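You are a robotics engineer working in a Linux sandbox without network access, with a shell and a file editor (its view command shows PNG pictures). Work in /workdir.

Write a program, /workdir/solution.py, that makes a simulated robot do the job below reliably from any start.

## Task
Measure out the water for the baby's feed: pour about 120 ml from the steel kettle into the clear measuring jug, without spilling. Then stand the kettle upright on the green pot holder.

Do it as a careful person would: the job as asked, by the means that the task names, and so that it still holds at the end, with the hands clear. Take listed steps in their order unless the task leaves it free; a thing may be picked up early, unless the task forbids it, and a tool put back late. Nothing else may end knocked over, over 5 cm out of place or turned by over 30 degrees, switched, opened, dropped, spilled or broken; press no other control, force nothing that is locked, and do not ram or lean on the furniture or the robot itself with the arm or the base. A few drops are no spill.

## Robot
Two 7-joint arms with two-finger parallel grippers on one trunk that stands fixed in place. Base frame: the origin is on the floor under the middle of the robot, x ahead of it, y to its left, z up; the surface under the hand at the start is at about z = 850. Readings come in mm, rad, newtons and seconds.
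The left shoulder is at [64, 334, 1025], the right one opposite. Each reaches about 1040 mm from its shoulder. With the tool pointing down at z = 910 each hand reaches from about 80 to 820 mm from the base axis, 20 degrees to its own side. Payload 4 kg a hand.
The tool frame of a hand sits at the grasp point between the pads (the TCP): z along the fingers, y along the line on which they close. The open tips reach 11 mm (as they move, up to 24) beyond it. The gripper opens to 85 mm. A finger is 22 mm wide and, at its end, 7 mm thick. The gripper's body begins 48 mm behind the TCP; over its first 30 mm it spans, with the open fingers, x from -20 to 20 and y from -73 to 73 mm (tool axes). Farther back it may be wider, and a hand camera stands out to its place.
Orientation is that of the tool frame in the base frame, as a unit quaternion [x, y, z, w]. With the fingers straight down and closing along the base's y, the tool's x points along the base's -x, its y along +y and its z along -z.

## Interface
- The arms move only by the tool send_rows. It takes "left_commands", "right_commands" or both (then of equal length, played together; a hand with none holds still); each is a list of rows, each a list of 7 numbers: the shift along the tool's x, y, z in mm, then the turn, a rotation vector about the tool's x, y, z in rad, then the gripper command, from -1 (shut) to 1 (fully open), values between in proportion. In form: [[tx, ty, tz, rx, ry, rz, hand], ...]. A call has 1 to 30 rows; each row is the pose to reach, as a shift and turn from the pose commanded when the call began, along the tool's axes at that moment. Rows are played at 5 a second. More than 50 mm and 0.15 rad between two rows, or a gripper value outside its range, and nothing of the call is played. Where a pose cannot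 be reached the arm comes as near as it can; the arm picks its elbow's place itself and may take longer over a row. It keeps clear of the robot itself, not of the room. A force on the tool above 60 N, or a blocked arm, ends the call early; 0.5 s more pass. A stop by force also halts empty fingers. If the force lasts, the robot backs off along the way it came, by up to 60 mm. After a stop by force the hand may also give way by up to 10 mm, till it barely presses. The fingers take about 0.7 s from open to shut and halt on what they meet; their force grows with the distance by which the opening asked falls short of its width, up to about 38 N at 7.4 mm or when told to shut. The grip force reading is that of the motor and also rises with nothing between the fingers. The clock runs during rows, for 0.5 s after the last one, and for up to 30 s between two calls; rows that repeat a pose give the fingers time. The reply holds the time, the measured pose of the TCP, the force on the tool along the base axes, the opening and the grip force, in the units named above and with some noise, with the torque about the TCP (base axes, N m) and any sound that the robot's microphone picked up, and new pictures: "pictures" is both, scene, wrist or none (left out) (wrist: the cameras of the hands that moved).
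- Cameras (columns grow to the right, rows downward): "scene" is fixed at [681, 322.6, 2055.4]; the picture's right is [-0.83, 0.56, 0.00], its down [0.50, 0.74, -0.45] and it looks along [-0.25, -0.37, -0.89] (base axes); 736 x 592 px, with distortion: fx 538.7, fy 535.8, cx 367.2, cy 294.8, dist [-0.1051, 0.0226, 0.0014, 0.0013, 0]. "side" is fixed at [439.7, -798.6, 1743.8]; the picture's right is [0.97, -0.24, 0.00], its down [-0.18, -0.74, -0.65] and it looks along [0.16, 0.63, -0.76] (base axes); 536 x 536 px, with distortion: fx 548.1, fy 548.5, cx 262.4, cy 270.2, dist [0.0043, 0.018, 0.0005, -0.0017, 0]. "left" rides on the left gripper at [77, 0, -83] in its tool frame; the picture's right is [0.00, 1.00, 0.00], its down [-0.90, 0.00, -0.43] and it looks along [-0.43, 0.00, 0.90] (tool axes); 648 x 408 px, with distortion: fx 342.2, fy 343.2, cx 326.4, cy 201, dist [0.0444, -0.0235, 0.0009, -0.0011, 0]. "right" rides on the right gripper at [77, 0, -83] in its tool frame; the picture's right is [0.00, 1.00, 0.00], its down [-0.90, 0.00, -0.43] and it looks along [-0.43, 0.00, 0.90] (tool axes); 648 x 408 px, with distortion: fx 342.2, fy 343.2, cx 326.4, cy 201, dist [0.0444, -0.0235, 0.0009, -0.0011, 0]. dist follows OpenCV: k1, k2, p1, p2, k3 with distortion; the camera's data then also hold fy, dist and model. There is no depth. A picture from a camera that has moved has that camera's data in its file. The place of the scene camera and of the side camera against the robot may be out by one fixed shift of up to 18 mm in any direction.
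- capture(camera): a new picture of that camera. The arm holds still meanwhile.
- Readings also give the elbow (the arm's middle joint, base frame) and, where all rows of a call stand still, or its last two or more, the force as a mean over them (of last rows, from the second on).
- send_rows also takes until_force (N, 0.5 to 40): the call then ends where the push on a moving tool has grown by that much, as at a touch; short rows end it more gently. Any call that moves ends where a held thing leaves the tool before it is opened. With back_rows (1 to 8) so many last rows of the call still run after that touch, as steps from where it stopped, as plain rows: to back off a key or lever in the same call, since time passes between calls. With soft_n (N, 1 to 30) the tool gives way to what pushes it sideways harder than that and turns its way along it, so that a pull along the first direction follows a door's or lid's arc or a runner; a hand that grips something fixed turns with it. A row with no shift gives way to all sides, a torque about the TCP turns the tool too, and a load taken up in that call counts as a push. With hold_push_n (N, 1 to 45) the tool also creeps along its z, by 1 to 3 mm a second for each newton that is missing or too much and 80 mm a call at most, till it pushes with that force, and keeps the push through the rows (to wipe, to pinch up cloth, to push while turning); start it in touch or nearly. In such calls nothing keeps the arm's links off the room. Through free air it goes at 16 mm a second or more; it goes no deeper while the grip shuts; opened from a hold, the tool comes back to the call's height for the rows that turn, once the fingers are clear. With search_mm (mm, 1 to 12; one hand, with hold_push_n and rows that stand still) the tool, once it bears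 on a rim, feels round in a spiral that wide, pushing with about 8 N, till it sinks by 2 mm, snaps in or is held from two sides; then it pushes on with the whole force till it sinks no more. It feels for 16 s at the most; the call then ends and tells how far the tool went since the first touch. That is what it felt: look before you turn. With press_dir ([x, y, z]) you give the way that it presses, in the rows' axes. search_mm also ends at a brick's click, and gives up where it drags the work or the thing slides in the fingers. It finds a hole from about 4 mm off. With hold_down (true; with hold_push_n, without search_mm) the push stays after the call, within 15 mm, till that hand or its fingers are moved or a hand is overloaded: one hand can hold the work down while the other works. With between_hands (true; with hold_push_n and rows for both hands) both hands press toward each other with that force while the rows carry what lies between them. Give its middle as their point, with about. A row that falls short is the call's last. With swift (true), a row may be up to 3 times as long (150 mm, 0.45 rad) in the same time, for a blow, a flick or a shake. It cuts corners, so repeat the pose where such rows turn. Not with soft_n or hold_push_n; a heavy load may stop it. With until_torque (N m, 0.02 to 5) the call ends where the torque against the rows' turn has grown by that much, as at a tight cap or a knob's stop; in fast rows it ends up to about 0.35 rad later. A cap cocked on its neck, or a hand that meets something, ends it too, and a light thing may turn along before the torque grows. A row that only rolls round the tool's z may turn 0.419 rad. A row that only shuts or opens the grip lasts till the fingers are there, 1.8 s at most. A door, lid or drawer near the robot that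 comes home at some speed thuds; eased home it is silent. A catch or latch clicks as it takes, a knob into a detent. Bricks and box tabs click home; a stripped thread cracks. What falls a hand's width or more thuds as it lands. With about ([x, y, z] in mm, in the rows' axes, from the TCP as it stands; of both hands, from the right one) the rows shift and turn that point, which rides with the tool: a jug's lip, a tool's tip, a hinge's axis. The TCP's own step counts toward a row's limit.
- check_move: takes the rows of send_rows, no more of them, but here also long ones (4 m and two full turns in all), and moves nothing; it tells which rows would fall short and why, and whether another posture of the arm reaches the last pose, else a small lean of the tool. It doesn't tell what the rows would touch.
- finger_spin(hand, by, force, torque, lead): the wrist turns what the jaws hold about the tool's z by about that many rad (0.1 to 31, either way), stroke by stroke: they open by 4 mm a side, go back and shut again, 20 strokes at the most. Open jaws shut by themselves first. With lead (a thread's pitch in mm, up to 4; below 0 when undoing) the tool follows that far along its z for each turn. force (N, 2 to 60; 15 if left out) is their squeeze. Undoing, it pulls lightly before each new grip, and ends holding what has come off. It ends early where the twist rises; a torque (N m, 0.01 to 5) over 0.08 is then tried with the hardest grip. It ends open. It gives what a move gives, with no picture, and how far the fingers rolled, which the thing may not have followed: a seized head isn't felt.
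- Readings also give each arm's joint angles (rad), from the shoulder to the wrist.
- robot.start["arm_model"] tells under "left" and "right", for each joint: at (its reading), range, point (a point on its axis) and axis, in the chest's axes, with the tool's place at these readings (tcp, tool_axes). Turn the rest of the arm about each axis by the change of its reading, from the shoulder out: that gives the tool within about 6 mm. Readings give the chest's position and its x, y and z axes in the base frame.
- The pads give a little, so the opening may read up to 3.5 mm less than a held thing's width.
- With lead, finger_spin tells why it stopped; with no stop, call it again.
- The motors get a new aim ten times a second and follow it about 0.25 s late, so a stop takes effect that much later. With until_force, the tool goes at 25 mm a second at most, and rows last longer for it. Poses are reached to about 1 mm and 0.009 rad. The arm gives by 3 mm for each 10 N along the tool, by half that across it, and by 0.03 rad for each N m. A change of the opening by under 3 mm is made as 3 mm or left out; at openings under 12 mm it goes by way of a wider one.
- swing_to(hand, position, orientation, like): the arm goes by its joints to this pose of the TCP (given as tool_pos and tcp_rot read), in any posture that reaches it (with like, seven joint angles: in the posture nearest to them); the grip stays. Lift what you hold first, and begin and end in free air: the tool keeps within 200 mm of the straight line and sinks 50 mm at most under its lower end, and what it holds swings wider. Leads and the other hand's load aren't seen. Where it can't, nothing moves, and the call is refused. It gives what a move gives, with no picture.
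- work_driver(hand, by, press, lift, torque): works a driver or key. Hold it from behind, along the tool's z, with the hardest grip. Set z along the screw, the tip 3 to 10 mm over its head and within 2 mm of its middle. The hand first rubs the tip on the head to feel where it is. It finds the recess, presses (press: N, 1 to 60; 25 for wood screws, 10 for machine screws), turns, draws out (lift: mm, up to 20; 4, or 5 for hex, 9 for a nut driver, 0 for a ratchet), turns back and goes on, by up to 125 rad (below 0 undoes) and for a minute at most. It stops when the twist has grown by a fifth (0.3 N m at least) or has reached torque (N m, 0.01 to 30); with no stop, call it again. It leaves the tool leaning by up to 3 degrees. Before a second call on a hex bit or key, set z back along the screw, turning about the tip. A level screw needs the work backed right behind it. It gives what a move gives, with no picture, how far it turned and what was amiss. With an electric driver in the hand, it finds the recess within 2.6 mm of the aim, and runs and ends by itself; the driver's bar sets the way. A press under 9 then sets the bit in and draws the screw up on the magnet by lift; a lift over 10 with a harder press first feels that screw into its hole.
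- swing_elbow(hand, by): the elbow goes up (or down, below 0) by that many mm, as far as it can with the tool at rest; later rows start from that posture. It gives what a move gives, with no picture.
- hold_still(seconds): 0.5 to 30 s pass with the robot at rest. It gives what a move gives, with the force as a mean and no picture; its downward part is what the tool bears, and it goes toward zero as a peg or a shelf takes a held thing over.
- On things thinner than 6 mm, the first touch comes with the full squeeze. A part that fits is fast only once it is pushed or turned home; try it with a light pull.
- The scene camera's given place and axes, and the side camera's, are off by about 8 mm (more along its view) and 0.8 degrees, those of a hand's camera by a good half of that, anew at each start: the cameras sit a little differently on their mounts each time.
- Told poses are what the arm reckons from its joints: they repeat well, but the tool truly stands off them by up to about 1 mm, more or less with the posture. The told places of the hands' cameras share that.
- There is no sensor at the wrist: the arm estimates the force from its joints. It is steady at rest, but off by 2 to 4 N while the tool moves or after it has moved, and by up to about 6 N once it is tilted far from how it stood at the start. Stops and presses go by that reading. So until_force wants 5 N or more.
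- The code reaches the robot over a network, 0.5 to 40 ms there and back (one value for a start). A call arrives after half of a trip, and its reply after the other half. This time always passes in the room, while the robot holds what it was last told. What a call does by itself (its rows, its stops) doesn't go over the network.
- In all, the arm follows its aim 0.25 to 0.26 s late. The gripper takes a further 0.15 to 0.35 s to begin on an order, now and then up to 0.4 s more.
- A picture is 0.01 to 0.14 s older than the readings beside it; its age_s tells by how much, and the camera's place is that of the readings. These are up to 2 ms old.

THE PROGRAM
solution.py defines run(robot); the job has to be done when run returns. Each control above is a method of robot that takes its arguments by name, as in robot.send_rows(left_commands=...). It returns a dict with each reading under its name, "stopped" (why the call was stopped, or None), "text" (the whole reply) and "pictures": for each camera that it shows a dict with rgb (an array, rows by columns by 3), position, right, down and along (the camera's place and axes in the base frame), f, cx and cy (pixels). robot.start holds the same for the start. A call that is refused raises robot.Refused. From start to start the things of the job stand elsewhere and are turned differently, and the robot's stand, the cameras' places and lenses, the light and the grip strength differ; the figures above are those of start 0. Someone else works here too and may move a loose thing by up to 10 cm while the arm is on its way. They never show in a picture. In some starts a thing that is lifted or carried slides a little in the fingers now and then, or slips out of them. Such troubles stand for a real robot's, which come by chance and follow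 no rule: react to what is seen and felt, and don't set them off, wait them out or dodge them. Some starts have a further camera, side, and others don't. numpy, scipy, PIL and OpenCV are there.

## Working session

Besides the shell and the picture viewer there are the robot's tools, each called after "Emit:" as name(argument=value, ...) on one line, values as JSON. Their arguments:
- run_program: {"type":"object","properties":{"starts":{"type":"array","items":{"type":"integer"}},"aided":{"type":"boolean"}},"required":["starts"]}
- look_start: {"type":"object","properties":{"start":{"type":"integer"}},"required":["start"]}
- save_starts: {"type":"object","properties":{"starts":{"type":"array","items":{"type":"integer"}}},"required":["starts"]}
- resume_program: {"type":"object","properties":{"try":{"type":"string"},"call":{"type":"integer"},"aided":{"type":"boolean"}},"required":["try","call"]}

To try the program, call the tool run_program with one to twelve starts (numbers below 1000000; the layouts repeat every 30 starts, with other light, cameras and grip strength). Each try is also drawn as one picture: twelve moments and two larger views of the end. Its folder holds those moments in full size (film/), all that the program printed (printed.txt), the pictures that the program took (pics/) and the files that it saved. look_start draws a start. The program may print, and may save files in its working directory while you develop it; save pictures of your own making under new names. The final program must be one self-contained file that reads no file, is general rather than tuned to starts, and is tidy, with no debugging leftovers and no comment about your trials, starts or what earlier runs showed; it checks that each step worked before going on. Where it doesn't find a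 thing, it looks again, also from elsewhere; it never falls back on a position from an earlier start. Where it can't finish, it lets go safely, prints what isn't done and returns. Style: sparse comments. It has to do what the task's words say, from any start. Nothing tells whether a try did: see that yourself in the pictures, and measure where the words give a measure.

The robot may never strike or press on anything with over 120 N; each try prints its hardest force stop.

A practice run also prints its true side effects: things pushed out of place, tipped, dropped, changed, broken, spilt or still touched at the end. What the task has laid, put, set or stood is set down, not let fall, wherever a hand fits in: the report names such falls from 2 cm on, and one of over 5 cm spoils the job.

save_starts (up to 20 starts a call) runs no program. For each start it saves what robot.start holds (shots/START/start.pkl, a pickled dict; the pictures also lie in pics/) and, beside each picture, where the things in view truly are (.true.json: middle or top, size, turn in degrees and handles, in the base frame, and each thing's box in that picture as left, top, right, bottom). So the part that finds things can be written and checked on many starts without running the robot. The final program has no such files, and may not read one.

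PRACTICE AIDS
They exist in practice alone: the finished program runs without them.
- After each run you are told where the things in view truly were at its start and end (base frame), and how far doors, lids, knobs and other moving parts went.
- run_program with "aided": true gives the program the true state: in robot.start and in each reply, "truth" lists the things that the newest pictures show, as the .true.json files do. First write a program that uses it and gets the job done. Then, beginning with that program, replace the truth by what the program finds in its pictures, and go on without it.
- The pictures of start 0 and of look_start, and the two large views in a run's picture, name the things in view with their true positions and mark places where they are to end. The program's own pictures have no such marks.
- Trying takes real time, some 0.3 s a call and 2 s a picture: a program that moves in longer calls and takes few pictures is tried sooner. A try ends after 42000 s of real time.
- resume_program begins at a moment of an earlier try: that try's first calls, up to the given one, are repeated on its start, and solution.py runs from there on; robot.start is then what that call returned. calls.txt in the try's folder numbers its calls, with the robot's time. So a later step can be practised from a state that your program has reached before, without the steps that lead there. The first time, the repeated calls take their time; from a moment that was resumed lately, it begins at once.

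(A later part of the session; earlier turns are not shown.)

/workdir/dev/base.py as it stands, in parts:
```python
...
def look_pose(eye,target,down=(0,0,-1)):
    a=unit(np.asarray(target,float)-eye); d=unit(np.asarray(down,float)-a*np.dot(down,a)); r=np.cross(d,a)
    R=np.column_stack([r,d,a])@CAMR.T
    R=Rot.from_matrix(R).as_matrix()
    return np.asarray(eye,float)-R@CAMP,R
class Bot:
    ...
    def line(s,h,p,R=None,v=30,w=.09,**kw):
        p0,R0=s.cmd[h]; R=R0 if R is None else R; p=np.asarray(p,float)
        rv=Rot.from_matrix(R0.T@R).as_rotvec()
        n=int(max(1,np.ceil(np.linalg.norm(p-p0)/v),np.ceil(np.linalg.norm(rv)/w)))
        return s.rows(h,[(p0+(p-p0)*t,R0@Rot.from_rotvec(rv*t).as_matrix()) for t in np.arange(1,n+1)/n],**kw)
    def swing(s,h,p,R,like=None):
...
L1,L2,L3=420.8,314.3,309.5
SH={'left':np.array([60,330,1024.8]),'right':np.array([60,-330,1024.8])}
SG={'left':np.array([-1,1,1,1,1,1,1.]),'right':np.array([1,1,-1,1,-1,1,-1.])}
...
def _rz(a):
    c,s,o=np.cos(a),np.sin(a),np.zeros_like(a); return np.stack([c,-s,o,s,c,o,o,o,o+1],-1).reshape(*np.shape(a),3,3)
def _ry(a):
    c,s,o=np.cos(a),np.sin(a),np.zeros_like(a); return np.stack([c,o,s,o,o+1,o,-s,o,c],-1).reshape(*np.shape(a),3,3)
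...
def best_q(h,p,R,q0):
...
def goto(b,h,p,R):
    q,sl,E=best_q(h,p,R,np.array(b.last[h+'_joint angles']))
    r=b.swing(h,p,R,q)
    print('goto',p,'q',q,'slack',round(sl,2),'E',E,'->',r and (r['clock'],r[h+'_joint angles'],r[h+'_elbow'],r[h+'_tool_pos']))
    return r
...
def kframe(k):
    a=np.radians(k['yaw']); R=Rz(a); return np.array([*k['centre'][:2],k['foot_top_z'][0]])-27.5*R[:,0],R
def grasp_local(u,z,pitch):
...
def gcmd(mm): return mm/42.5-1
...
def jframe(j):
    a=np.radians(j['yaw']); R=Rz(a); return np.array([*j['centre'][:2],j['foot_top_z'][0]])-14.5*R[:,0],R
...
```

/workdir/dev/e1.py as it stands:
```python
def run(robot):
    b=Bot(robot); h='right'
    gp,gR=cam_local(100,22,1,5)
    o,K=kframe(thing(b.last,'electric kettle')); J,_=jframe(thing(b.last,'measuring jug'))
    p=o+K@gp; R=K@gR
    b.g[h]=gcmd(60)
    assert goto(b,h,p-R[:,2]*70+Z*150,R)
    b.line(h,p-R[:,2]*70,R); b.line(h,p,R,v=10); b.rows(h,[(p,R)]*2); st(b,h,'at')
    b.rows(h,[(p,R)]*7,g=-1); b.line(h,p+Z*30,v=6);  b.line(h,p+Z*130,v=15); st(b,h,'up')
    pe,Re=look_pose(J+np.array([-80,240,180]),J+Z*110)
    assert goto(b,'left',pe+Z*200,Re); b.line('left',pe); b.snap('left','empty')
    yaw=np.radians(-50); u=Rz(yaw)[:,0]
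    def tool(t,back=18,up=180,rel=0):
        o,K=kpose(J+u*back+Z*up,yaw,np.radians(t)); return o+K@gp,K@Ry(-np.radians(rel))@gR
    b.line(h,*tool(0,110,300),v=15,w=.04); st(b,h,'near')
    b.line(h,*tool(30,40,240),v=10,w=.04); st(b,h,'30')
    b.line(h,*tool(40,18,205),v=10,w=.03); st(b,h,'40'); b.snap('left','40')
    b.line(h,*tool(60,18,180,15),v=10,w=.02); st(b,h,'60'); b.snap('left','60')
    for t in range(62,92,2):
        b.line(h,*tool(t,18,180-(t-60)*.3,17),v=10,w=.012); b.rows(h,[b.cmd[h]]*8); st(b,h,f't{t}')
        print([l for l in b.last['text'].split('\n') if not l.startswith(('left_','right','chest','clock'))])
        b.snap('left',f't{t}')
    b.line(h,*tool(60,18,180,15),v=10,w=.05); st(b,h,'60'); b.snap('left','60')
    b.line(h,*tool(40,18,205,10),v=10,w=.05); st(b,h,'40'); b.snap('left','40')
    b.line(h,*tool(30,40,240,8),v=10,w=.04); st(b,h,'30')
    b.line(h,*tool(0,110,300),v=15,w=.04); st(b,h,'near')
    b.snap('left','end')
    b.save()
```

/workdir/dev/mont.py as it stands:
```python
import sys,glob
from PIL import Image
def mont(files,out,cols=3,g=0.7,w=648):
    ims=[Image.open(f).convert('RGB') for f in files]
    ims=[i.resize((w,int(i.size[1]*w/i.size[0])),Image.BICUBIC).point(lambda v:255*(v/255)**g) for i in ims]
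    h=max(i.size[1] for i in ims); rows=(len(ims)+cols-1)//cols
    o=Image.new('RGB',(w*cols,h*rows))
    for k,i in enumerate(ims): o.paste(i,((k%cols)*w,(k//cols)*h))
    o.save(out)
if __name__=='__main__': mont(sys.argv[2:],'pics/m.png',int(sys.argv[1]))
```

View /workdir/pics/m.png

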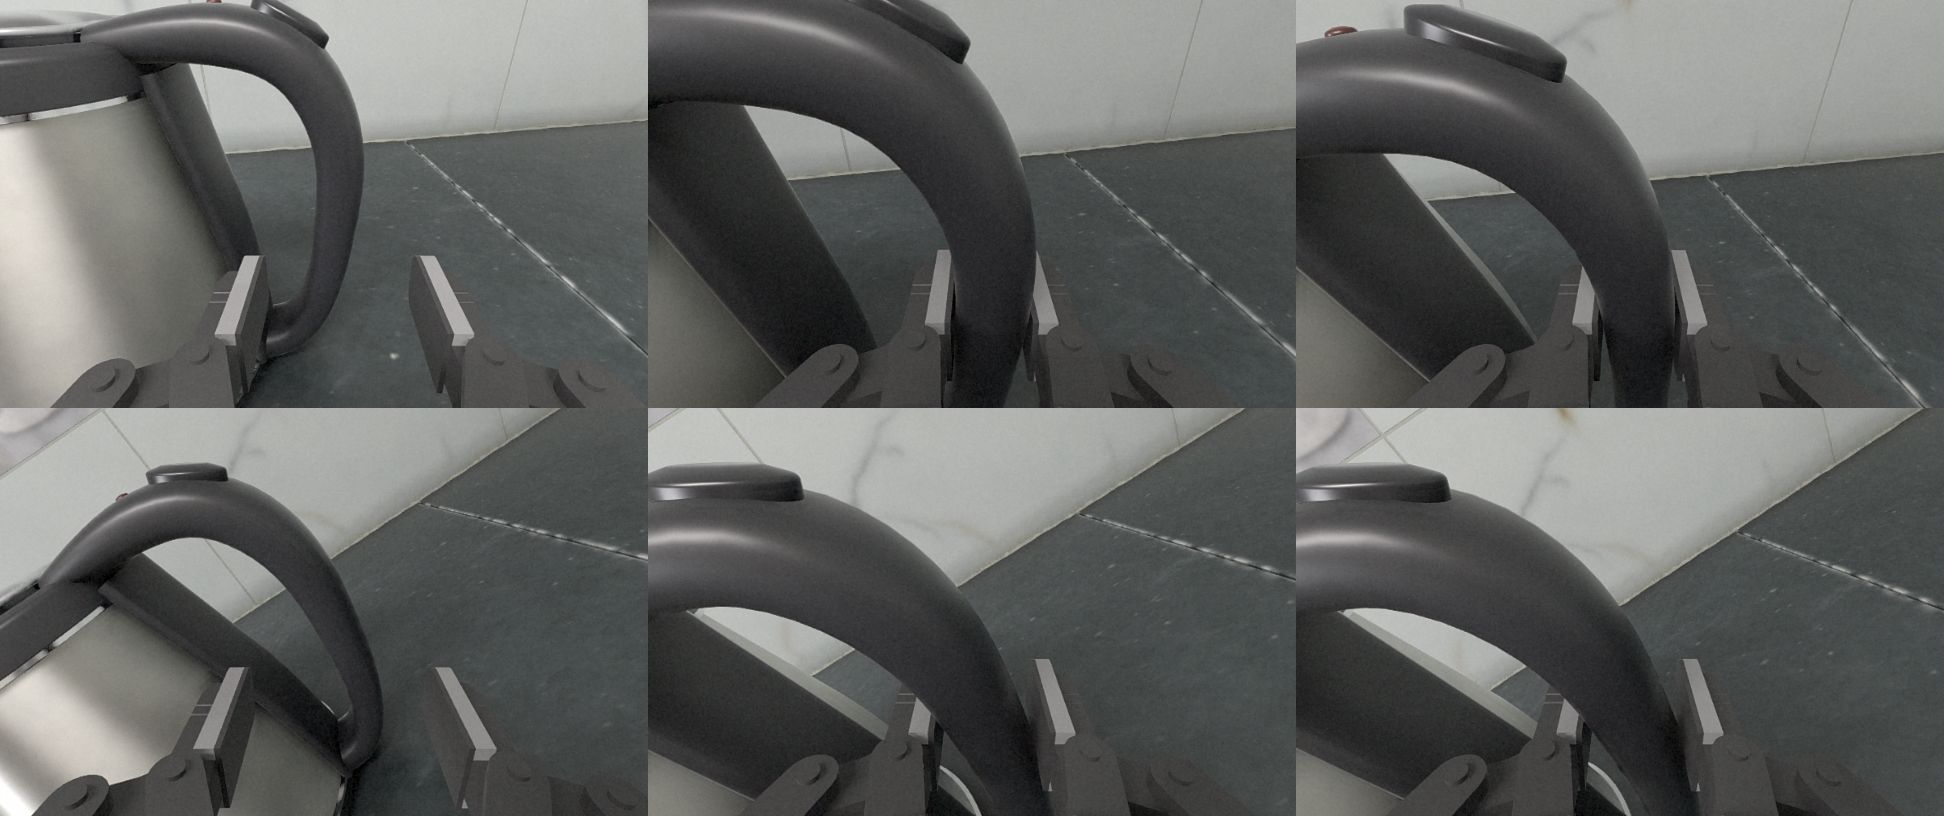

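```bash
cd /workdir; cat >> dev/base.py <<'E'
def fk(h,q):
    a=np.asarray(q,float)*SG[h]
    A=_rz(a[...,0])@_ry(a[...,1]); E=SH[h]+L1*A[...,2]
    B=A@_rz(a[...,2])@_ry(a[...,3]); W=E+L2*B[...,2]
    R=B@_rz(a[...,4])@_ry(a[...,5])@_rz(a[...,6])*np.array([-1,-1,1])
    return W+L3*R[...,2],R,E,W
def hop(b,h,p,R,q=None):
    q0=np.array(b.last[h+'_joint angles'])
    if q is None: q=best_q(h,p,R,q0)[0]
    n=int(np.ceil(np.abs(q-q0).max()/.9))
    for i in range(1,n+1):
        qi=q0+(q-q0)*i/n; pi,Ri,_,_=fk(h,qi)
        if i==n: pi,Ri=p,R
        r=b.swing(h,pi,Ri,qi); print('hop',pi,qi,r and (r['clock'],r[h+'_joint angles']))
        assert r
E
python3 - <<'E'
s=open('dev/e1.py').read()
s=s.replace("assert goto(b,'left',pe+Z*200,Re)","hop(b,'left',pe+Z*200,Re,best_q('left',pe+Z*200,Re,np.array([0,1,0,2,1.2,-1.3,0]))[0])")
open('dev/e1.py','w').write(s)
exec(open('dev/base.py').read())
J,_=jframe({'centre':[566,-147],'yaw':-150,'foot_top_z':[850]})
pe,Re=look_pose(J+np.array([-80,240,180]),J+Z*110)
q=best_q('left',pe+Z*200,Re,np.array([0,1,0,2,1.2,-1.3,0]))[0]; q0=np.array([0.688, -0.016, 0.192, 1.361, 0.003, 1.796, 2.649])
print(q, fk('left',q0+(q-q0)*np.linspace(0,1,9)[:,None])[0])
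E
cat dev/base.py dev/e1.py > solution.py
```

```text
[-0.15  0.56 -0.32  2.08  1.18 -1.37 -0.41] [[ 324.39  188.59 1206.32]
 [ 446.85  190.02 1168.2 ]
 [ 554.87  194.16 1148.1 ]
 [ 638.9   184.34 1138.05]
 [ 690.94  153.57 1129.77]
 [ 704.42  105.88 1120.85]
 [ 676.86   54.09 1117.35]
 [ 613.5    15.94 1130.47]
 [ 528.63   10.02 1168.58]]
```

Emit:
run_program(starts=[1], aided=true)

```text
start 1: the program crashed; ended at 29 s after 11 calls; force stops 0; side effects: kettle is still touched; picture: runs/011_start1/film.png
truly, at the start (base frame, mm): electric kettle middle [869.0, -300.0, 946.0], turned -102.0 degrees; measuring jug middle [566.0, -147.0, 922.0], turned -150.0 degrees; pot holder middle [613.0, 480.0, 856.0], turned 128.0 degrees; kitchen scale tare button middle [345.0, -684.0, 869.0], slid to -0.0 (shut 0.0, open 2.0); kitchen scale middle [400.0, -770.0, 859.0], turned 180.0 degrees
truly, at the end (base frame, mm): electric kettle middle [870.0, -301.0, 1076.0], turned -102.0 degrees; measuring jug middle [566.0, -147.0, 922.0], turned -150.0 degrees; pot holder middle [613.0, 480.0, 856.0], turned 128.0 degrees; kettle switch middle [854.0, -380.0, 1167.0], turned to 0.0 degrees (shut 0.0, open 12.0); kettle lid middle [876.0, -275.0, 1165.0], turned to -0.0 degrees (shut 0.0, open 80.0); baby bottle middle [801.0, 73.0, 896.0], turned -115.0 degrees; jar lid middle [782.0, 161.0, 857.0], turned -90.0 degrees; baby bottle hood middle [871.0, 28.0, 884.0], turned -70.0 degrees; teal teat ring middle [871.0, 28.0, 877.0], turned -70.0 degrees; milk powder jar middle [815.0, 252.0, 897.0], turned -90.0 degrees; measuring scoop middle [836.0, 249.0, 891.0], turned 179.0 degrees
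truly, parts that move: kitchen scale tare button slides from 0 (shut) to 2 (open) mm: -0 at the start, -0 to -0 on the way, -0 at the end; kettle switch turns from 0 (shut) to 12 (open) degrees: 0 at the start, 0 to 0 on the way, 0 at the end; kettle lid turns from 0 (shut) to 80 (open) degrees: -0 at the start, -0 to -0 on the way, -0 at the end
goto [ 780.31 -381.85 1106.1 ] q [-0.19  0.58 -0.31  1.91 -0.38 -0.9   0.01] slack 0.62 E [ 287.43 -373.38 1376.18] -> (8.5, [-0.169, 0.586, -0.278, 1.906, -0.363, -0.89, -0.019], [287.0, -375.2, 1376.1], [780.3, -381.6, 1106.1])
at 13.1 [848.7, -396.5, 950.2] F [1.17, -4.95, -5.4] M [-0.19, -0.82, 0.7] gap 60.0 0.0 K [869.0, -300.0, 946.0] -102.0 0 [850.0, 1043.0] []
up 20.0 [848.8, -396.2, 1080.3] F [1.0, -4.4, -14.4] M [-1.09, -0.66, 0.63] gap 27.3 31.0 K [870.0, -301.0, 1077.0] -102.0 1 [979.0, 1175.0] []
hop [ 554.87  194.16 1148.1 ] [0.48 0.13 0.06 1.54 0.3  1.   1.88] (23.1, [0.511, 0.124, 0.106, 1.543, 0.284, 1.0, 1.894])
hop [ 690.94  153.57 1129.77] [ 0.27  0.27 -0.07  1.72  0.59  0.21  1.12] (26.1, [0.251, 0.274, -0.08, 1.716, 0.593, 0.213, 1.121])
hop [ 676.86   54.09 1117.35] [ 0.06  0.41 -0.2   1.9   0.88 -0.58  0.35] (29.1, [0.024, 0.422, -0.236, 1.887, 0.89, -0.564, 0.361])
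REFUSED it found no way there; nothing moved
hop [ 528.63   10.02 1168.58] [-0.15  0.56 -0.32  2.08  1.18 -1.37 -0.41] None
Traceback (most recent call last):
  File "solution.py", line 164, in run
    hop(b,'left',pe+Z*200,Re,best_q('left',pe+Z*200,Re,np.array([0,1,0,2,1.2,-1.3,0]))[0]); b.line('left',pe); b.snap('left','empty')
    ~~~^^^^^^^^^^^^^^^^^^^^^^^^^^^^^^^^^^^^^^^^^^^^^^^^^^^^^^^^^^^^^^^^^^^^^^^^^^^^^^^^^^^
  File "solution.py", line 153, in hop
    assert r
           ^
AssertionError
```

```bash
cd /workdir; d=$(ls -d runs/* | tail -1); grep -v "^\[\]" $d/printed.txt | head -24| cut -c1-230; python3 dev/mont.py 3 $(ls $d/pics/*.png | grep -v 000_ | grep -E "left" | sed -n '1p;3p;6p;8p;10p;12p;14p;17p;21p')
```

```text
goto [ 780.31 -381.85 1106.1 ] q [-0.19  0.58 -0.31  1.91 -0.38 -0.9   0.01] slack 0.62 E [ 287.43 -373.38 1376.18] -> (8.5, [-0.169, 0.586, -0.278, 1.906, -0.363, -0.89, -0.019], [287.0, -375.2, 1376.1], [780.3, -381.6, 1106.1])
at 13.1 [848.7, -396.5, 950.2] F [1.17, -4.95, -5.4] M [-0.19, -0.82, 0.7] gap 60.0 0.0 K [869.0, -300.0, 946.0] -102.0 0 [850.0, 1043.0] []
up 20.0 [848.8, -396.2, 1080.3] F [1.0, -4.4, -14.4] M [-1.09, -0.66, 0.63] gap 27.3 31.0 K [870.0, -301.0, 1077.0] -102.0 1 [979.0, 1175.0] []
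hop [ 554.87  194.16 1148.1 ] [0.48 0.13 0.06 1.54 0.3  1.   1.88] (23.1, [0.511, 0.124, 0.106, 1.543, 0.284, 1.0, 1.894])
hop [ 690.94  153.57 1129.77] [ 0.27  0.27 -0.07  1.72  0.59  0.21  1.12] (26.1, [0.251, 0.274, -0.08, 1.716, 0.593, 0.213, 1.121])
hop [ 676.86   54.09 1117.35] [ 0.06  0.41 -0.2   1.9   0.88 -0.58  0.35] (29.1, [0.024, 0.422, -0.236, 1.887, 0.89, -0.564, 0.361])
REFUSED it found no way there; nothing moved
hop [ 528.63   10.02 1168.58] [-0.15  0.56 -0.32  2.08  1.18 -1.37 -0.41] None
Traceback (most recent call last):
  File "solution.py", line 164, in run
    hop(b,'left',pe+Z*200,Re,best_q('left',pe+Z*200,Re,np.array([0,1,0,2,1.2,-1.3,0]))[0]); b.line('left',pe); b.snap('left','empty')
    ~~~^^^^^^^^^^^^^^^^^^^^^^^^^^^^^^^^^^^^^^^^^^^^^^^^^^^^^^^^^^^^^^^^^^^^^^^^^^^^^^^^^^^
  File "solution.py", line 153, in hop
    assert r
           ^
AssertionErrorTraceback (most recent call last):
  File "/workdir/dev/mont.py", line 10, in <module>
    if __name__=='__main__': mont(sys.argv[2:],'pics/m.png',int(sys.argv[1]))
                             ~~~~^^^^^^^^^^^^^^^^^^^^^^^^^^^^^^^^^^^^^^^^^^^^
  File "/workdir/dev/mont.py", line 6, in mont
    h=max(i.size[1] for i in ims); rows=(len(ims)+cols-1)//cols
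ValueError: max() iterable argument is empty
```

```bash
cd /workdir; cat >> dev/base.py <<'E'
def chk(b,h,poses):
    p0,R0=b.cmd[h]
    rows=[[*map(float,R0.T@(p-p0)),*map(float,Rot.from_matrix(R0.T@R).as_rotvec()),float(b.g[h])] for p,R in poses]
    return b.r.check_move(**{h+'_commands':rows})['text']
def qq(b,h): return np.array(b.last[h+'_joint angles'])
def follow(b,h,q,**kw):
    q0=qq(b,h); t=np.linspace(0,1,200)[:,None]; Q=q0+(q-q0)*t; P,R,_,_=fk(h,Q)
    d=np.maximum(np.linalg.norm(np.diff(P,axis=0),axis=1)/35,Rot.from_matrix(np.swapaxes(R[:-1],1,2)@R[1:]).magnitude()/.1)
    d=np.maximum(d,np.abs(np.diff(Q,axis=0)).max(1)/.12)
    s=np.r_[0,np.cumsum(d)]; n=int(np.ceil(s[-1])); ts=np.interp(np.arange(1,n+1)/n*s[-1],s,t[:,0])[:,None]
    P,R,_,_=fk(h,q0+(q-q0)*ts)
    for i in range(0,n,8):
        b.rows(h,list(zip(P[i:i+8],R[i:i+8])),**kw); print('  fol',b.last['clock'],q0+(q-q0)*ts[min(i+7,n-1)],qq(b,h),b.last[h+'_elbow'])
E
cat > dev/e2.py <<'E'
def run(robot):
    b=Bot(robot); h='left'
    q=np.array([-0.15,0.56,-0.32,2.08,1.18,-1.37,-0.41]); p,R,_,_=fk(h,q)
    print(chk(b,h,[(p,R)]))
    follow(b,h,q)
    for q in ([0,.4,0,1.5,0,-.5,0],[0,.4,0,1.5,0,1.2,0],[0,.4,0,1.5,0,1.2,2.5],[0,.4,0,1.8,1.2,-1.2,0],[0,.4,0,1.8,1.2,-1.8,0],[.3,.4,0,1.8,-1.2,-1.2,1],[.3,.4,0,1.8,-1.2,1.2,-1],[0,.3,.8,1.8,-1.2,1.2,-1],[0,.3,0,1.5,0,1,0]):
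        print('to',q)
        try: follow(b,h,np.array(q))
        except RuntimeError: pass
    for q in ([0,.4,0,1.5,0,-.2,0],[0,.4,0,1.5,0,-.5,0],[0,.4,0,1.5,0,-.9,0],[0,.4,0,1.5,0,-1.3,0],[0,.4,0,1.5,0,-1.5,0],[0,.4,0,1.5,0,-1.8,0]):
        p,R,_,_=fk(h,np.array(q)); r=b.swing(h,p,R,q); print(q,R[:,2],r and (r['clock'],qq(b,h)))
E
cat dev/base.py dev/e2.py > solution.py
```

```text
(no output)
```

Emit:
resume_program(try="011_start1", call=11, aided=true)

```text
refused: call: 1 to 10 in that try
```

```bash
cd /workdir; d=$(ls -d runs/* | tail -1); head -22 $d/printed.txt| cut -c1-230
```

```text
goto [ 780.31 -381.85 1106.1 ] q [-0.19  0.58 -0.31  1.91 -0.38 -0.9   0.01] slack 0.62 E [ 287.43 -373.38 1376.18] -> (8.5, [-0.169, 0.586, -0.278, 1.906, -0.363, -0.89, -0.019], [287.0, -375.2, 1376.1], [780.3, -381.6, 1106.1])
at 13.1 [848.7, -396.5, 950.2] F [1.17, -4.95, -5.4] M [-0.19, -0.82, 0.7] gap 60.0 0.0 K [869.0, -300.0, 946.0] -102.0 0 [850.0, 1043.0] []
up 20.0 [848.8, -396.2, 1080.3] F [1.0, -4.4, -14.4] M [-1.09, -0.66, 0.63] gap 27.3 31.0 K [870.0, -301.0, 1077.0] -102.0 1 [979.0, 1175.0] []
hop [ 554.87  194.16 1148.1 ] [0.48 0.13 0.06 1.54 0.3  1.   1.88] (23.1, [0.511, 0.124, 0.106, 1.543, 0.284, 1.0, 1.894])
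hop [ 690.94  153.57 1129.77] [ 0.27  0.27 -0.07  1.72  0.59  0.21  1.12] (26.1, [0.251, 0.274, -0.08, 1.716, 0.593, 0.213, 1.121])
hop [ 676.86   54.09 1117.35] [ 0.06  0.41 -0.2   1.9   0.88 -0.58  0.35] (29.1, [0.024, 0.422, -0.236, 1.887, 0.89, -0.564, 0.361])
REFUSED it found no way there; nothing moved
hop [ 528.63   10.02 1168.58] [-0.15  0.56 -0.32  2.08  1.18 -1.37 -0.41] None
Traceback (most recent call last):
  File "solution.py", line 164, in run
    hop(b,'left',pe+Z*200,Re,best_q('left',pe+Z*200,Re,np.array([0,1,0,2,1.2,-1.3,0]))[0]); b.line('left',pe); b.snap('left','empty')
    ~~~^^^^^^^^^^^^^^^^^^^^^^^^^^^^^^^^^^^^^^^^^^^^^^^^^^^^^^^^^^^^^^^^^^^^^^^^^^^^^^^^^^^
  File "solution.py", line 153, in hop
    assert r
           ^
AssertionError
```

Emit:
resume_program(try="011_start1", call=10, aided=true)

```text
start 1: the program crashed; ended at 61 s after 19 calls; force stops 0; side effects: kettle is still touched; picture: runs/012_start1/film.png
truly, at the start (base frame, mm): electric kettle middle [869.0, -300.0, 946.0], turned -102.0 degrees; measuring jug middle [566.0, -147.0, 922.0], turned -150.0 degrees; pot holder middle [613.0, 480.0, 856.0], turned 128.0 degrees; kitchen scale tare button middle [345.0, -684.0, 869.0], slid to -0.0 (shut 0.0, open 2.0); kitchen scale middle [400.0, -770.0, 859.0], turned 180.0 degrees
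truly, at the end (base frame, mm): electric kettle middle [869.0, -301.0, 1076.0], turned -102.0 degrees; measuring jug middle [566.0, -147.0, 922.0], turned -150.0 degrees; pot holder middle [613.0, 480.0, 856.0], turned 128.0 degrees; kettle switch middle [854.0, -380.0, 1167.0], turned to 0.0 degrees (shut 0.0, open 12.0); kettle lid middle [876.0, -275.0, 1164.0], turned to -0.0 degrees (shut 0.0, open 80.0)
truly, parts that move: kitchen scale tare button slides from 0 (shut) to 2 (open) mm: -0 at the start, -0 to -0 on the way, -0 at the end; kettle switch turns from 0 (shut) to 12 (open) degrees: 0 at the start, 0 to 0 on the way, 0 at the end; kettle lid turns from 0 (shut) to 80 (open) degrees: -0 at the start, -0 to -0 on the way, -0 at the end; right socket switch turns from -7 (shut) to 7 (open) degrees: -7 at the start, -7 to -7 on the way, -7 at the end; left socket switch turns from -7 (shut) to 7 (open) degrees: -7 at the start, -7 to -7 on the way, -7 at the end; sink light switch turns from -7 (shut) to 7 (open) degrees: -7 at the start, -7 to -7 on the way, -7 at the end; ceiling light switch turns from -7 (shut) to 7 (open) degrees: 7 at the start, 7 to 7 on the way, 7 at the end
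0.    1.01  0.01] [-0.03  0.39 -0.03  1.52 -0.01  0.99  0.01] [221.0, 341.1, 1414.0]
  fol 41.8 [0.  0.4 0.  1.5 0.  1.2 0. ] [-0.02  0.4  -0.03  1.51  0.    1.19  0.  ] [222.0, 338.9, 1413.1]
to [0, 0.4, 0, 1.5, 0, 1.2, 2.5]
  fol 44.0 [-0.02  0.4  -0.02  1.51  0.    1.19  0.8 ] [-0.14  0.4  -0.2   1.51  0.08  1.18  0.73] [221.8, 359.0, 1411.9]
  fol 46.1 [-0.01  0.4  -0.01  1.5   0.    1.19  1.6 ] [-0.26  0.42 -0.37  1.51  0.16  1.19  1.46] [223.9, 379.1, 1408.8]
  fol 48.2 [-0.   0.4 -0.   1.5  0.   1.2  2.4] [-0.37  0.46 -0.56  1.49  0.25  1.22  2.18] [229.0, 403.2, 1402.9]
  fol 49.0 [0.  0.4 0.  1.5 0.  1.2 2.5] [-0.39  0.46 -0.58  1.49  0.26  1.22  2.27] [228.1, 406.0, 1403.0]
to [0, 0.4, 0, 1.8, 1.2, -1.2, 0]
  fol 51.1 [-0.28  0.45 -0.42  1.58  0.53  0.54  1.63] [-0.24  0.45 -0.35  1.57  0.45  0.52  1.69] [234.1, 378.1, 1404.9]
  fol 53.2 [-0.15  0.42 -0.23  1.68  0.83 -0.25  0.9 ] [-0.35  0.47 -0.52  1.67  0.45 -0.18  1.37] [235.0, 399.9, 1401.1]
  fol 55.4 [-0.04  0.41 -0.06  1.77  1.11 -0.96  0.22] [-0.77  0.87 -1.41  1.75  0.9  -0.24  1.03] [281.0, 559.9, 1300.0]
  fol 56.6 [ 0.   0.4  0.   1.8  1.2 -1.2  0. ] [-0.77  1.15 -1.73  1.78  1.02 -0.01  0.96] [323.1, 605.0, 1204.1]
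to [0, 0.4, 0, 1.8, 1.2, -1.8, 0]
  fol 58.8 [-0.38  0.76 -0.84  1.79  1.11 -0.93  0.47] [-0.56  1.24 -1.51  1.77  1.06 -0.36  0.99] [388.0, 550.9, 1168.1]
  fol 61.3 [ 0.   0.4  0.   1.8  1.2 -1.8  0. ] [-0.42  1.7  -2.46  1.79  1.1   0.48  1.25] [433.9, 517.1, 977.1]
to [0.3, 0.4, 0, 1.8, -1.2, -1.2, 1]
Traceback (most recent call last):
  File "solution.py", line 174, in run
    try: follow(b,h,np.array(q))
         ~~~~~~^^^^^^^^^^^^^^^^^
  File "solution.py", line 166, in follow
    b.rows(h,list(zip(P[i:i+8],R[i:i+8])),**kw); print('  fol',b.last['clock'],q0+(q-q0)*ts[min(i+7,n-1)],qq(b,h),b.last[h+'_elbow'])
    ~~~~~~^^^^^^^^^^^^^^^^^^^^^^^^^^^^^^^^^^^^^
  File "solution.py", line 31, in rows
    r=s.note(s.r.send_rows(**{h+'_commands':rows},**kw))
             ~~~~~~~~~~~~~^^^^^^^^^^^^^^^^^^^^^^^^^^^^^
Refused: row 1 steps farther than a row can; nothing moved
```

```bash
cd /workdir; d=$(ls -d runs/* | tail -1); head -12 $d/printed.txt| cut -c1-230
```

```text
every row is in reach
  fol 31.3 [-0.1   0.52 -0.29  2.02  1.09 -1.12 -0.17] [-0.18  0.55 -0.41  2.01  1.1  -1.06 -0.14] [271.1, 375.0, 1386.0]
  fol 32.6 [-0.15  0.56 -0.32  2.08  1.18 -1.37 -0.41] [-0.28  0.61 -0.5   2.08  1.19 -1.28 -0.36] [287.0, 401.0, 1372.0]
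to [0, 0.4, 0, 1.5, 0, -0.5, 0]
  fol 34.7 [-0.15  0.51 -0.27  1.8   0.63 -0.91 -0.19] [-0.22  0.53 -0.36  1.8   0.64 -0.9  -0.15] [266.1, 381.9, 1387.9]
  fol 36.7 [ 0.   0.4  0.   1.5  0.  -0.5  0. ] [-0.1   0.4  -0.13  1.5  -0.03 -0.5   0.08] [223.0, 352.1, 1412.2]
to [0, 0.4, 0, 1.5, 0, 1.2, 0]
  fol 38.8 [-0.05  0.4  -0.07  1.5  -0.02  0.25  0.04] [-0.05  0.4  -0.06  1.51 -0.04  0.25  0.05] [222.9, 343.0, 1412.9]
  fol 40.9 [-0.01  0.4  -0.01  1.5  -0.    1.01  0.01] [-0.03  0.39 -0.03  1.52 -0.01  0.99  0.01] [221.0, 341.1, 1414.0]
  fol 41.8 [0.  0.4 0.  1.5 0.  1.2 0. ] [-0.02  0.4  -0.03  1.51  0.    1.19  0.  ] [222.0, 338.9, 1413.1]
to [0, 0.4, 0, 1.5, 0, 1.2, 2.5]
  fol 44.0 [-0.02  0.4  -0.02  1.51  0.    1.19  0.8 ] [-0.14  0.4  -0.2   1.51  0.08  1.18  0.73] [221.8, 359.0, 1411.9]
```

```bash
cd /workdir; python3 - <<'E'
s=open('dev/e1.py').read()
i=s.index("    b.g[h]=gcmd(60)"); j=s.index("    pe,Re=")
s=s[:i]+"    b.g[h]=-1\n"+s[j:]
s=s.replace("hop(b,'left',pe+Z*200,Re,best_q('left',pe+Z*200,Re,np.array([0,1,0,2,1.2,-1.3,0]))[0])","b.line('left',pe+Z*150,Re)")
s=s.replace("[-80,240,180]","[-60,240,200]")
open('dev/e2.py','w').write(s)
E
cat dev/base.py dev/e2.py > solution.py
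```

```text
(no output)
```

Emit:
resume_program(try="011_start1", call=10, aided=true)

```text
start 1: the program ran to its end; ended at 115 s after 62 calls; force stops 0; side effects: kettle is still touched; picture: runs/013_start1/film.png
truly, at the start (base frame, mm): electric kettle middle [869.0, -300.0, 946.0], turned -102.0 degrees; measuring jug middle [566.0, -147.0, 922.0], turned -150.0 degrees; pot holder middle [613.0, 480.0, 856.0], turned 128.0 degrees; kitchen scale tare button middle [345.0, -684.0, 869.0], slid to -0.0 (shut 0.0, open 2.0); kitchen scale middle [400.0, -770.0, 859.0], turned 180.0 degrees
truly, at the end (base frame, mm): electric kettle middle [723.0, -301.0, 1087.0], turned -52.0 degrees; measuring jug middle [566.0, -147.0, 922.0], turned -150.0 degrees; pot holder middle [613.0, 480.0, 856.0], turned 128.0 degrees; kettle switch middle [784.0, -380.0, 1156.0], turned to -0.0 degrees (shut 0.0, open 12.0); kettle lid middle [721.0, -297.0, 1179.0], turned to -0.0 degrees (shut 0.0, open 80.0); baby bottle middle [801.0, 73.0, 896.0], turned -115.0 degrees; jar lid middle [782.0, 161.0, 857.0], turned -90.0 degrees; baby bottle hood middle [871.0, 28.0, 884.0], turned -70.0 degrees; teal teat ring middle [871.0, 28.0, 877.0], turned -70.0 degrees; milk powder jar middle [815.0, 252.0, 897.0], turned -90.0 degrees; measuring scoop middle [836.0, 249.0, 891.0], turned 179.0 degrees
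truly, parts that move: kitchen scale tare button slides from 0 (shut) to 2 (open) mm: -0 at the start, -0 to -0 on the way, -0 at the end; kettle switch turns from 0 (shut) to 12 (open) degrees: 0 at the start, 0 to 0 on the way, -0 at the end; kettle lid turns from 0 (shut) to 80 (open) degrees: -0 at the start, -0 to -0 on the way, -0 at the end
3, -12.26] M [0.27, -0.44, 0.34] gap 21.2 31.0 K [670.0, -242.0, 1089.0] -53.0 67 [948.0, 1229.0] []
[]
t68 66.9 [685.6, -266.1, 1186.1] F [-2.99, -2.87, -12.88] M [0.37, -0.58, 0.0] gap 21.2 30.4 K [669.0, -240.0, 1092.0] -53.0 68 [953.0, 1231.0] []
[]
t70 70.2 [682.0, -261.6, 1191.0] F [-2.83, -2.73, -12.45] M [0.33, -0.32, 0.17] gap 21.2 31.2 K [668.0, -238.0, 1096.0] -54.0 70 [959.0, 1234.0] []
[]
t72 73.5 [678.1, -257.1, 1194.6] F [-2.06, -2.66, -12.89] M [0.42, -0.46, 0.13] gap 21.2 29.9 K [666.0, -236.0, 1099.0] -55.0 72 [963.0, 1235.0] []
[]
t74 77.5 [674.6, -252.5, 1198.9] F [-2.11, -3.11, -13.86] M [0.57, -0.65, 0.09] gap 21.2 31.0 K [664.0, -234.0, 1103.0] -55.0 74 [969.0, 1236.0] []
[]
t76 80.9 [670.9, -248.3, 1202.8] F [-1.01, -3.12, -12.03] M [0.38, -0.32, 0.39] gap 21.2 30.9 K [663.0, -232.0, 1106.0] -56.0 76 [974.0, 1237.0] []
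[]
t78 84.2 [667.3, -243.5, 1206.8] F [-2.62, -3.99, -12.63] M [0.7, -0.42, 0.26] gap 21.2 31.0 K [661.0, -230.0, 1109.0] -55.0 78 [980.0, 1238.0] []
[]
t80 87.5 [662.2, -238.5, 1210.0] F [-0.68, -4.73, -11.68] M [0.52, -0.32, 0.57] gap 21.2 30.7 K [658.0, -227.0, 1112.0] -56.0 80 [985.0, 1239.0] []
[]
t82 90.8 [658.5, -233.0, 1212.6] F [-1.12, -3.86, -11.75] M [0.57, -0.35, 0.44] gap 21.2 30.8 K [656.0, -224.0, 1115.0] -58.0 82 [990.0, 1239.0] []
[]
t84 94.0 [653.8, -228.1, 1216.0] F [-2.08, -3.57, -11.14] M [0.57, -0.37, 0.21] gap 21.2 30.8 K [654.0, -222.0, 1118.0] -60.0 84 [996.0, 1239.0] []
[]
t86 97.3 [649.3, -222.4, 1218.5] F [-3.51, -4.37, -10.73] M [0.49, -0.38, 0.07] gap 21.2 31.1 K [651.0, -219.0, 1120.0] -65.0 85 [1001.0, 1239.0] []
[]
t88 100.6 [645.6, -217.2, 1221.2] F [-1.89, -4.55, -11.03] M [0.55, -0.44, 0.39] gap 21.2 30.6 K [650.0, -216.0, 1123.0] -78.0 87 [1006.0, 1239.0] []
[]
t90 103.9 [640.3, -211.6, 1223.6] F [-2.95, -3.02, -9.87] M [0.2, -0.12, 0.14] gap 21.2 30.9 K [647.0, -213.0, 1125.0] -123.0 90 [1013.0, 1238.0] []
[]
60 107.0 [699.0, -282.5, 1166.3] F [-1.5, -4.3, -9.7] M [0.31, -0.53, 0.51] gap 21.2 30.7 K [673.0, -244.0, 1079.0] -53.0 58 [933.0, 1225.0] []
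40 109.3 [723.2, -310.7, 1125.3] F [-1.3, -3.7, -10.0] M [-0.08, -0.72, 0.28] gap 21.2 30.0 K [677.0, -249.0, 1064.0] -52.0 34 [921.0, 1206.0] []
30 111.3 [743.4, -335.1, 1123.2] F [-1.6, -3.1, -9.5] M [-0.2, -0.94, 0.16] gap 21.2 30.7 K [690.0, -264.0, 1078.0] -52.0 22 [946.0, 1210.0] []
near 115.2 [780.8, -378.9, 1071.3] F [-2.0, -2.7, -9.8] M [-0.26, -1.02, -0.04] gap 21.5 30.5 K [723.0, -301.0, 1087.0] -52.0 14 [966.0, 1208.0] []
```

```bash
cd /workdir; d=$(ls -d runs/* | tail -1); grep -v "^\[\]" $d/printed.txt | head -14| cut -c1-230; python3 dev/mont.py 3 $(ls $d/pics/*.png | grep -v 000_ | grep -E "left" | sed -n '1p;3p;6p;8p;10p;12p;14p;17p;21p')
```

```text
near 40.2 [780.2, -379.7, 1071.4] F [-2.0, -3.7, -13.2] M [-0.41, -1.18, 0.31] gap 27.5 30.7 K [718.0, -305.0, 1066.0] -49.0 1 [968.0, 1164.0] []
30 43.5 [742.9, -334.6, 1124.0] F [-1.2, -2.7, -13.0] M [-0.46, -0.95, 0.17] gap 27.5 30.5 K [691.0, -270.0, 1071.0] -50.0 30 [932.0, 1210.0] []
40 45.2 [722.5, -311.0, 1125.6] F [-0.9, -5.0, -13.4] M [-0.21, -0.89, 0.37] gap 27.5 30.9 K [677.0, -253.0, 1060.0] -51.0 39 [916.0, 1205.0] []
60 52.8 [698.8, -281.9, 1166.6] F [-1.8, -3.9, -12.9] M [0.14, -0.48, 0.32] gap 21.2 30.8 K [673.0, -244.0, 1079.0] -53.0 59 [933.0, 1224.0] []
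t62 56.7 [695.5, -278.3, 1172.2] F [-2.79, -4.43, -13.73] M [0.14, -0.44, 0.26] gap 21.2 30.4 K [673.0, -246.0, 1081.0] -52.0 63 [938.0, 1224.0] []
t64 60.1 [692.4, -274.1, 1176.5] F [-0.32, -2.64, -14.15] M [0.2, -0.61, 0.3] gap 21.2 30.6 K [673.0, -244.0, 1085.0] -53.0 65 [943.0, 1227.0] []
t66 63.4 [688.5, -270.2, 1181.8] F [-0.37, -4.03, -12.26] M [0.27, -0.44, 0.34] gap 21.2 31.0 K [670.0, -242.0, 1089.0] -53.0 67 [948.0, 1229.0] []
t68 66.9 [685.6, -266.1, 1186.1] F [-2.99, -2.87, -12.88] M [0.37, -0.58, 0.0] gap 21.2 30.4 K [669.0, -240.0, 1092.0] -53.0 68 [953.0, 1231.0] []
t70 70.2 [682.0, -261.6, 1191.0] F [-2.83, -2.73, -12.45] M [0.33, -0.32, 0.17] gap 21.2 31.2 K [668.0, -238.0, 1096.0] -54.0 70 [959.0, 1234.0] []
t72 73.5 [678.1, -257.1, 1194.6] F [-2.06, -2.66, -12.89] M [0.42, -0.46, 0.13] gap 21.2 29.9 K [666.0, -236.0, 1099.0] -55.0 72 [963.0, 1235.0] []
t74 77.5 [674.6, -252.5, 1198.9] F [-2.11, -3.11, -13.86] M [0.57, -0.65, 0.09] gap 21.2 31.0 K [664.0, -234.0, 1103.0] -55.0 74 [969.0, 1236.0] []
t76 80.9 [670.9, -248.3, 1202.8] F [-1.01, -3.12, -12.03] M [0.38, -0.32, 0.39] gap 21.2 30.9 K [663.0, -232.0, 1106.0] -56.0 76 [974.0, 1237.0] []
t78 84.2 [667.3, -243.5, 1206.8] F [-2.62, -3.99, -12.63] M [0.7, -0.42, 0.26] gap 21.2 31.0 K [661.0, -230.0, 1109.0] -55.0 78 [980.0, 1238.0] []
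t80 87.5 [662.2, -238.5, 1210.0] F [-0.68, -4.73, -11.68] M [0.52, -0.32, 0.57] gap 21.2 30.7 K [658.0, -227.0, 1112.0] -56.0 80 [985.0, 1239.0] []
```

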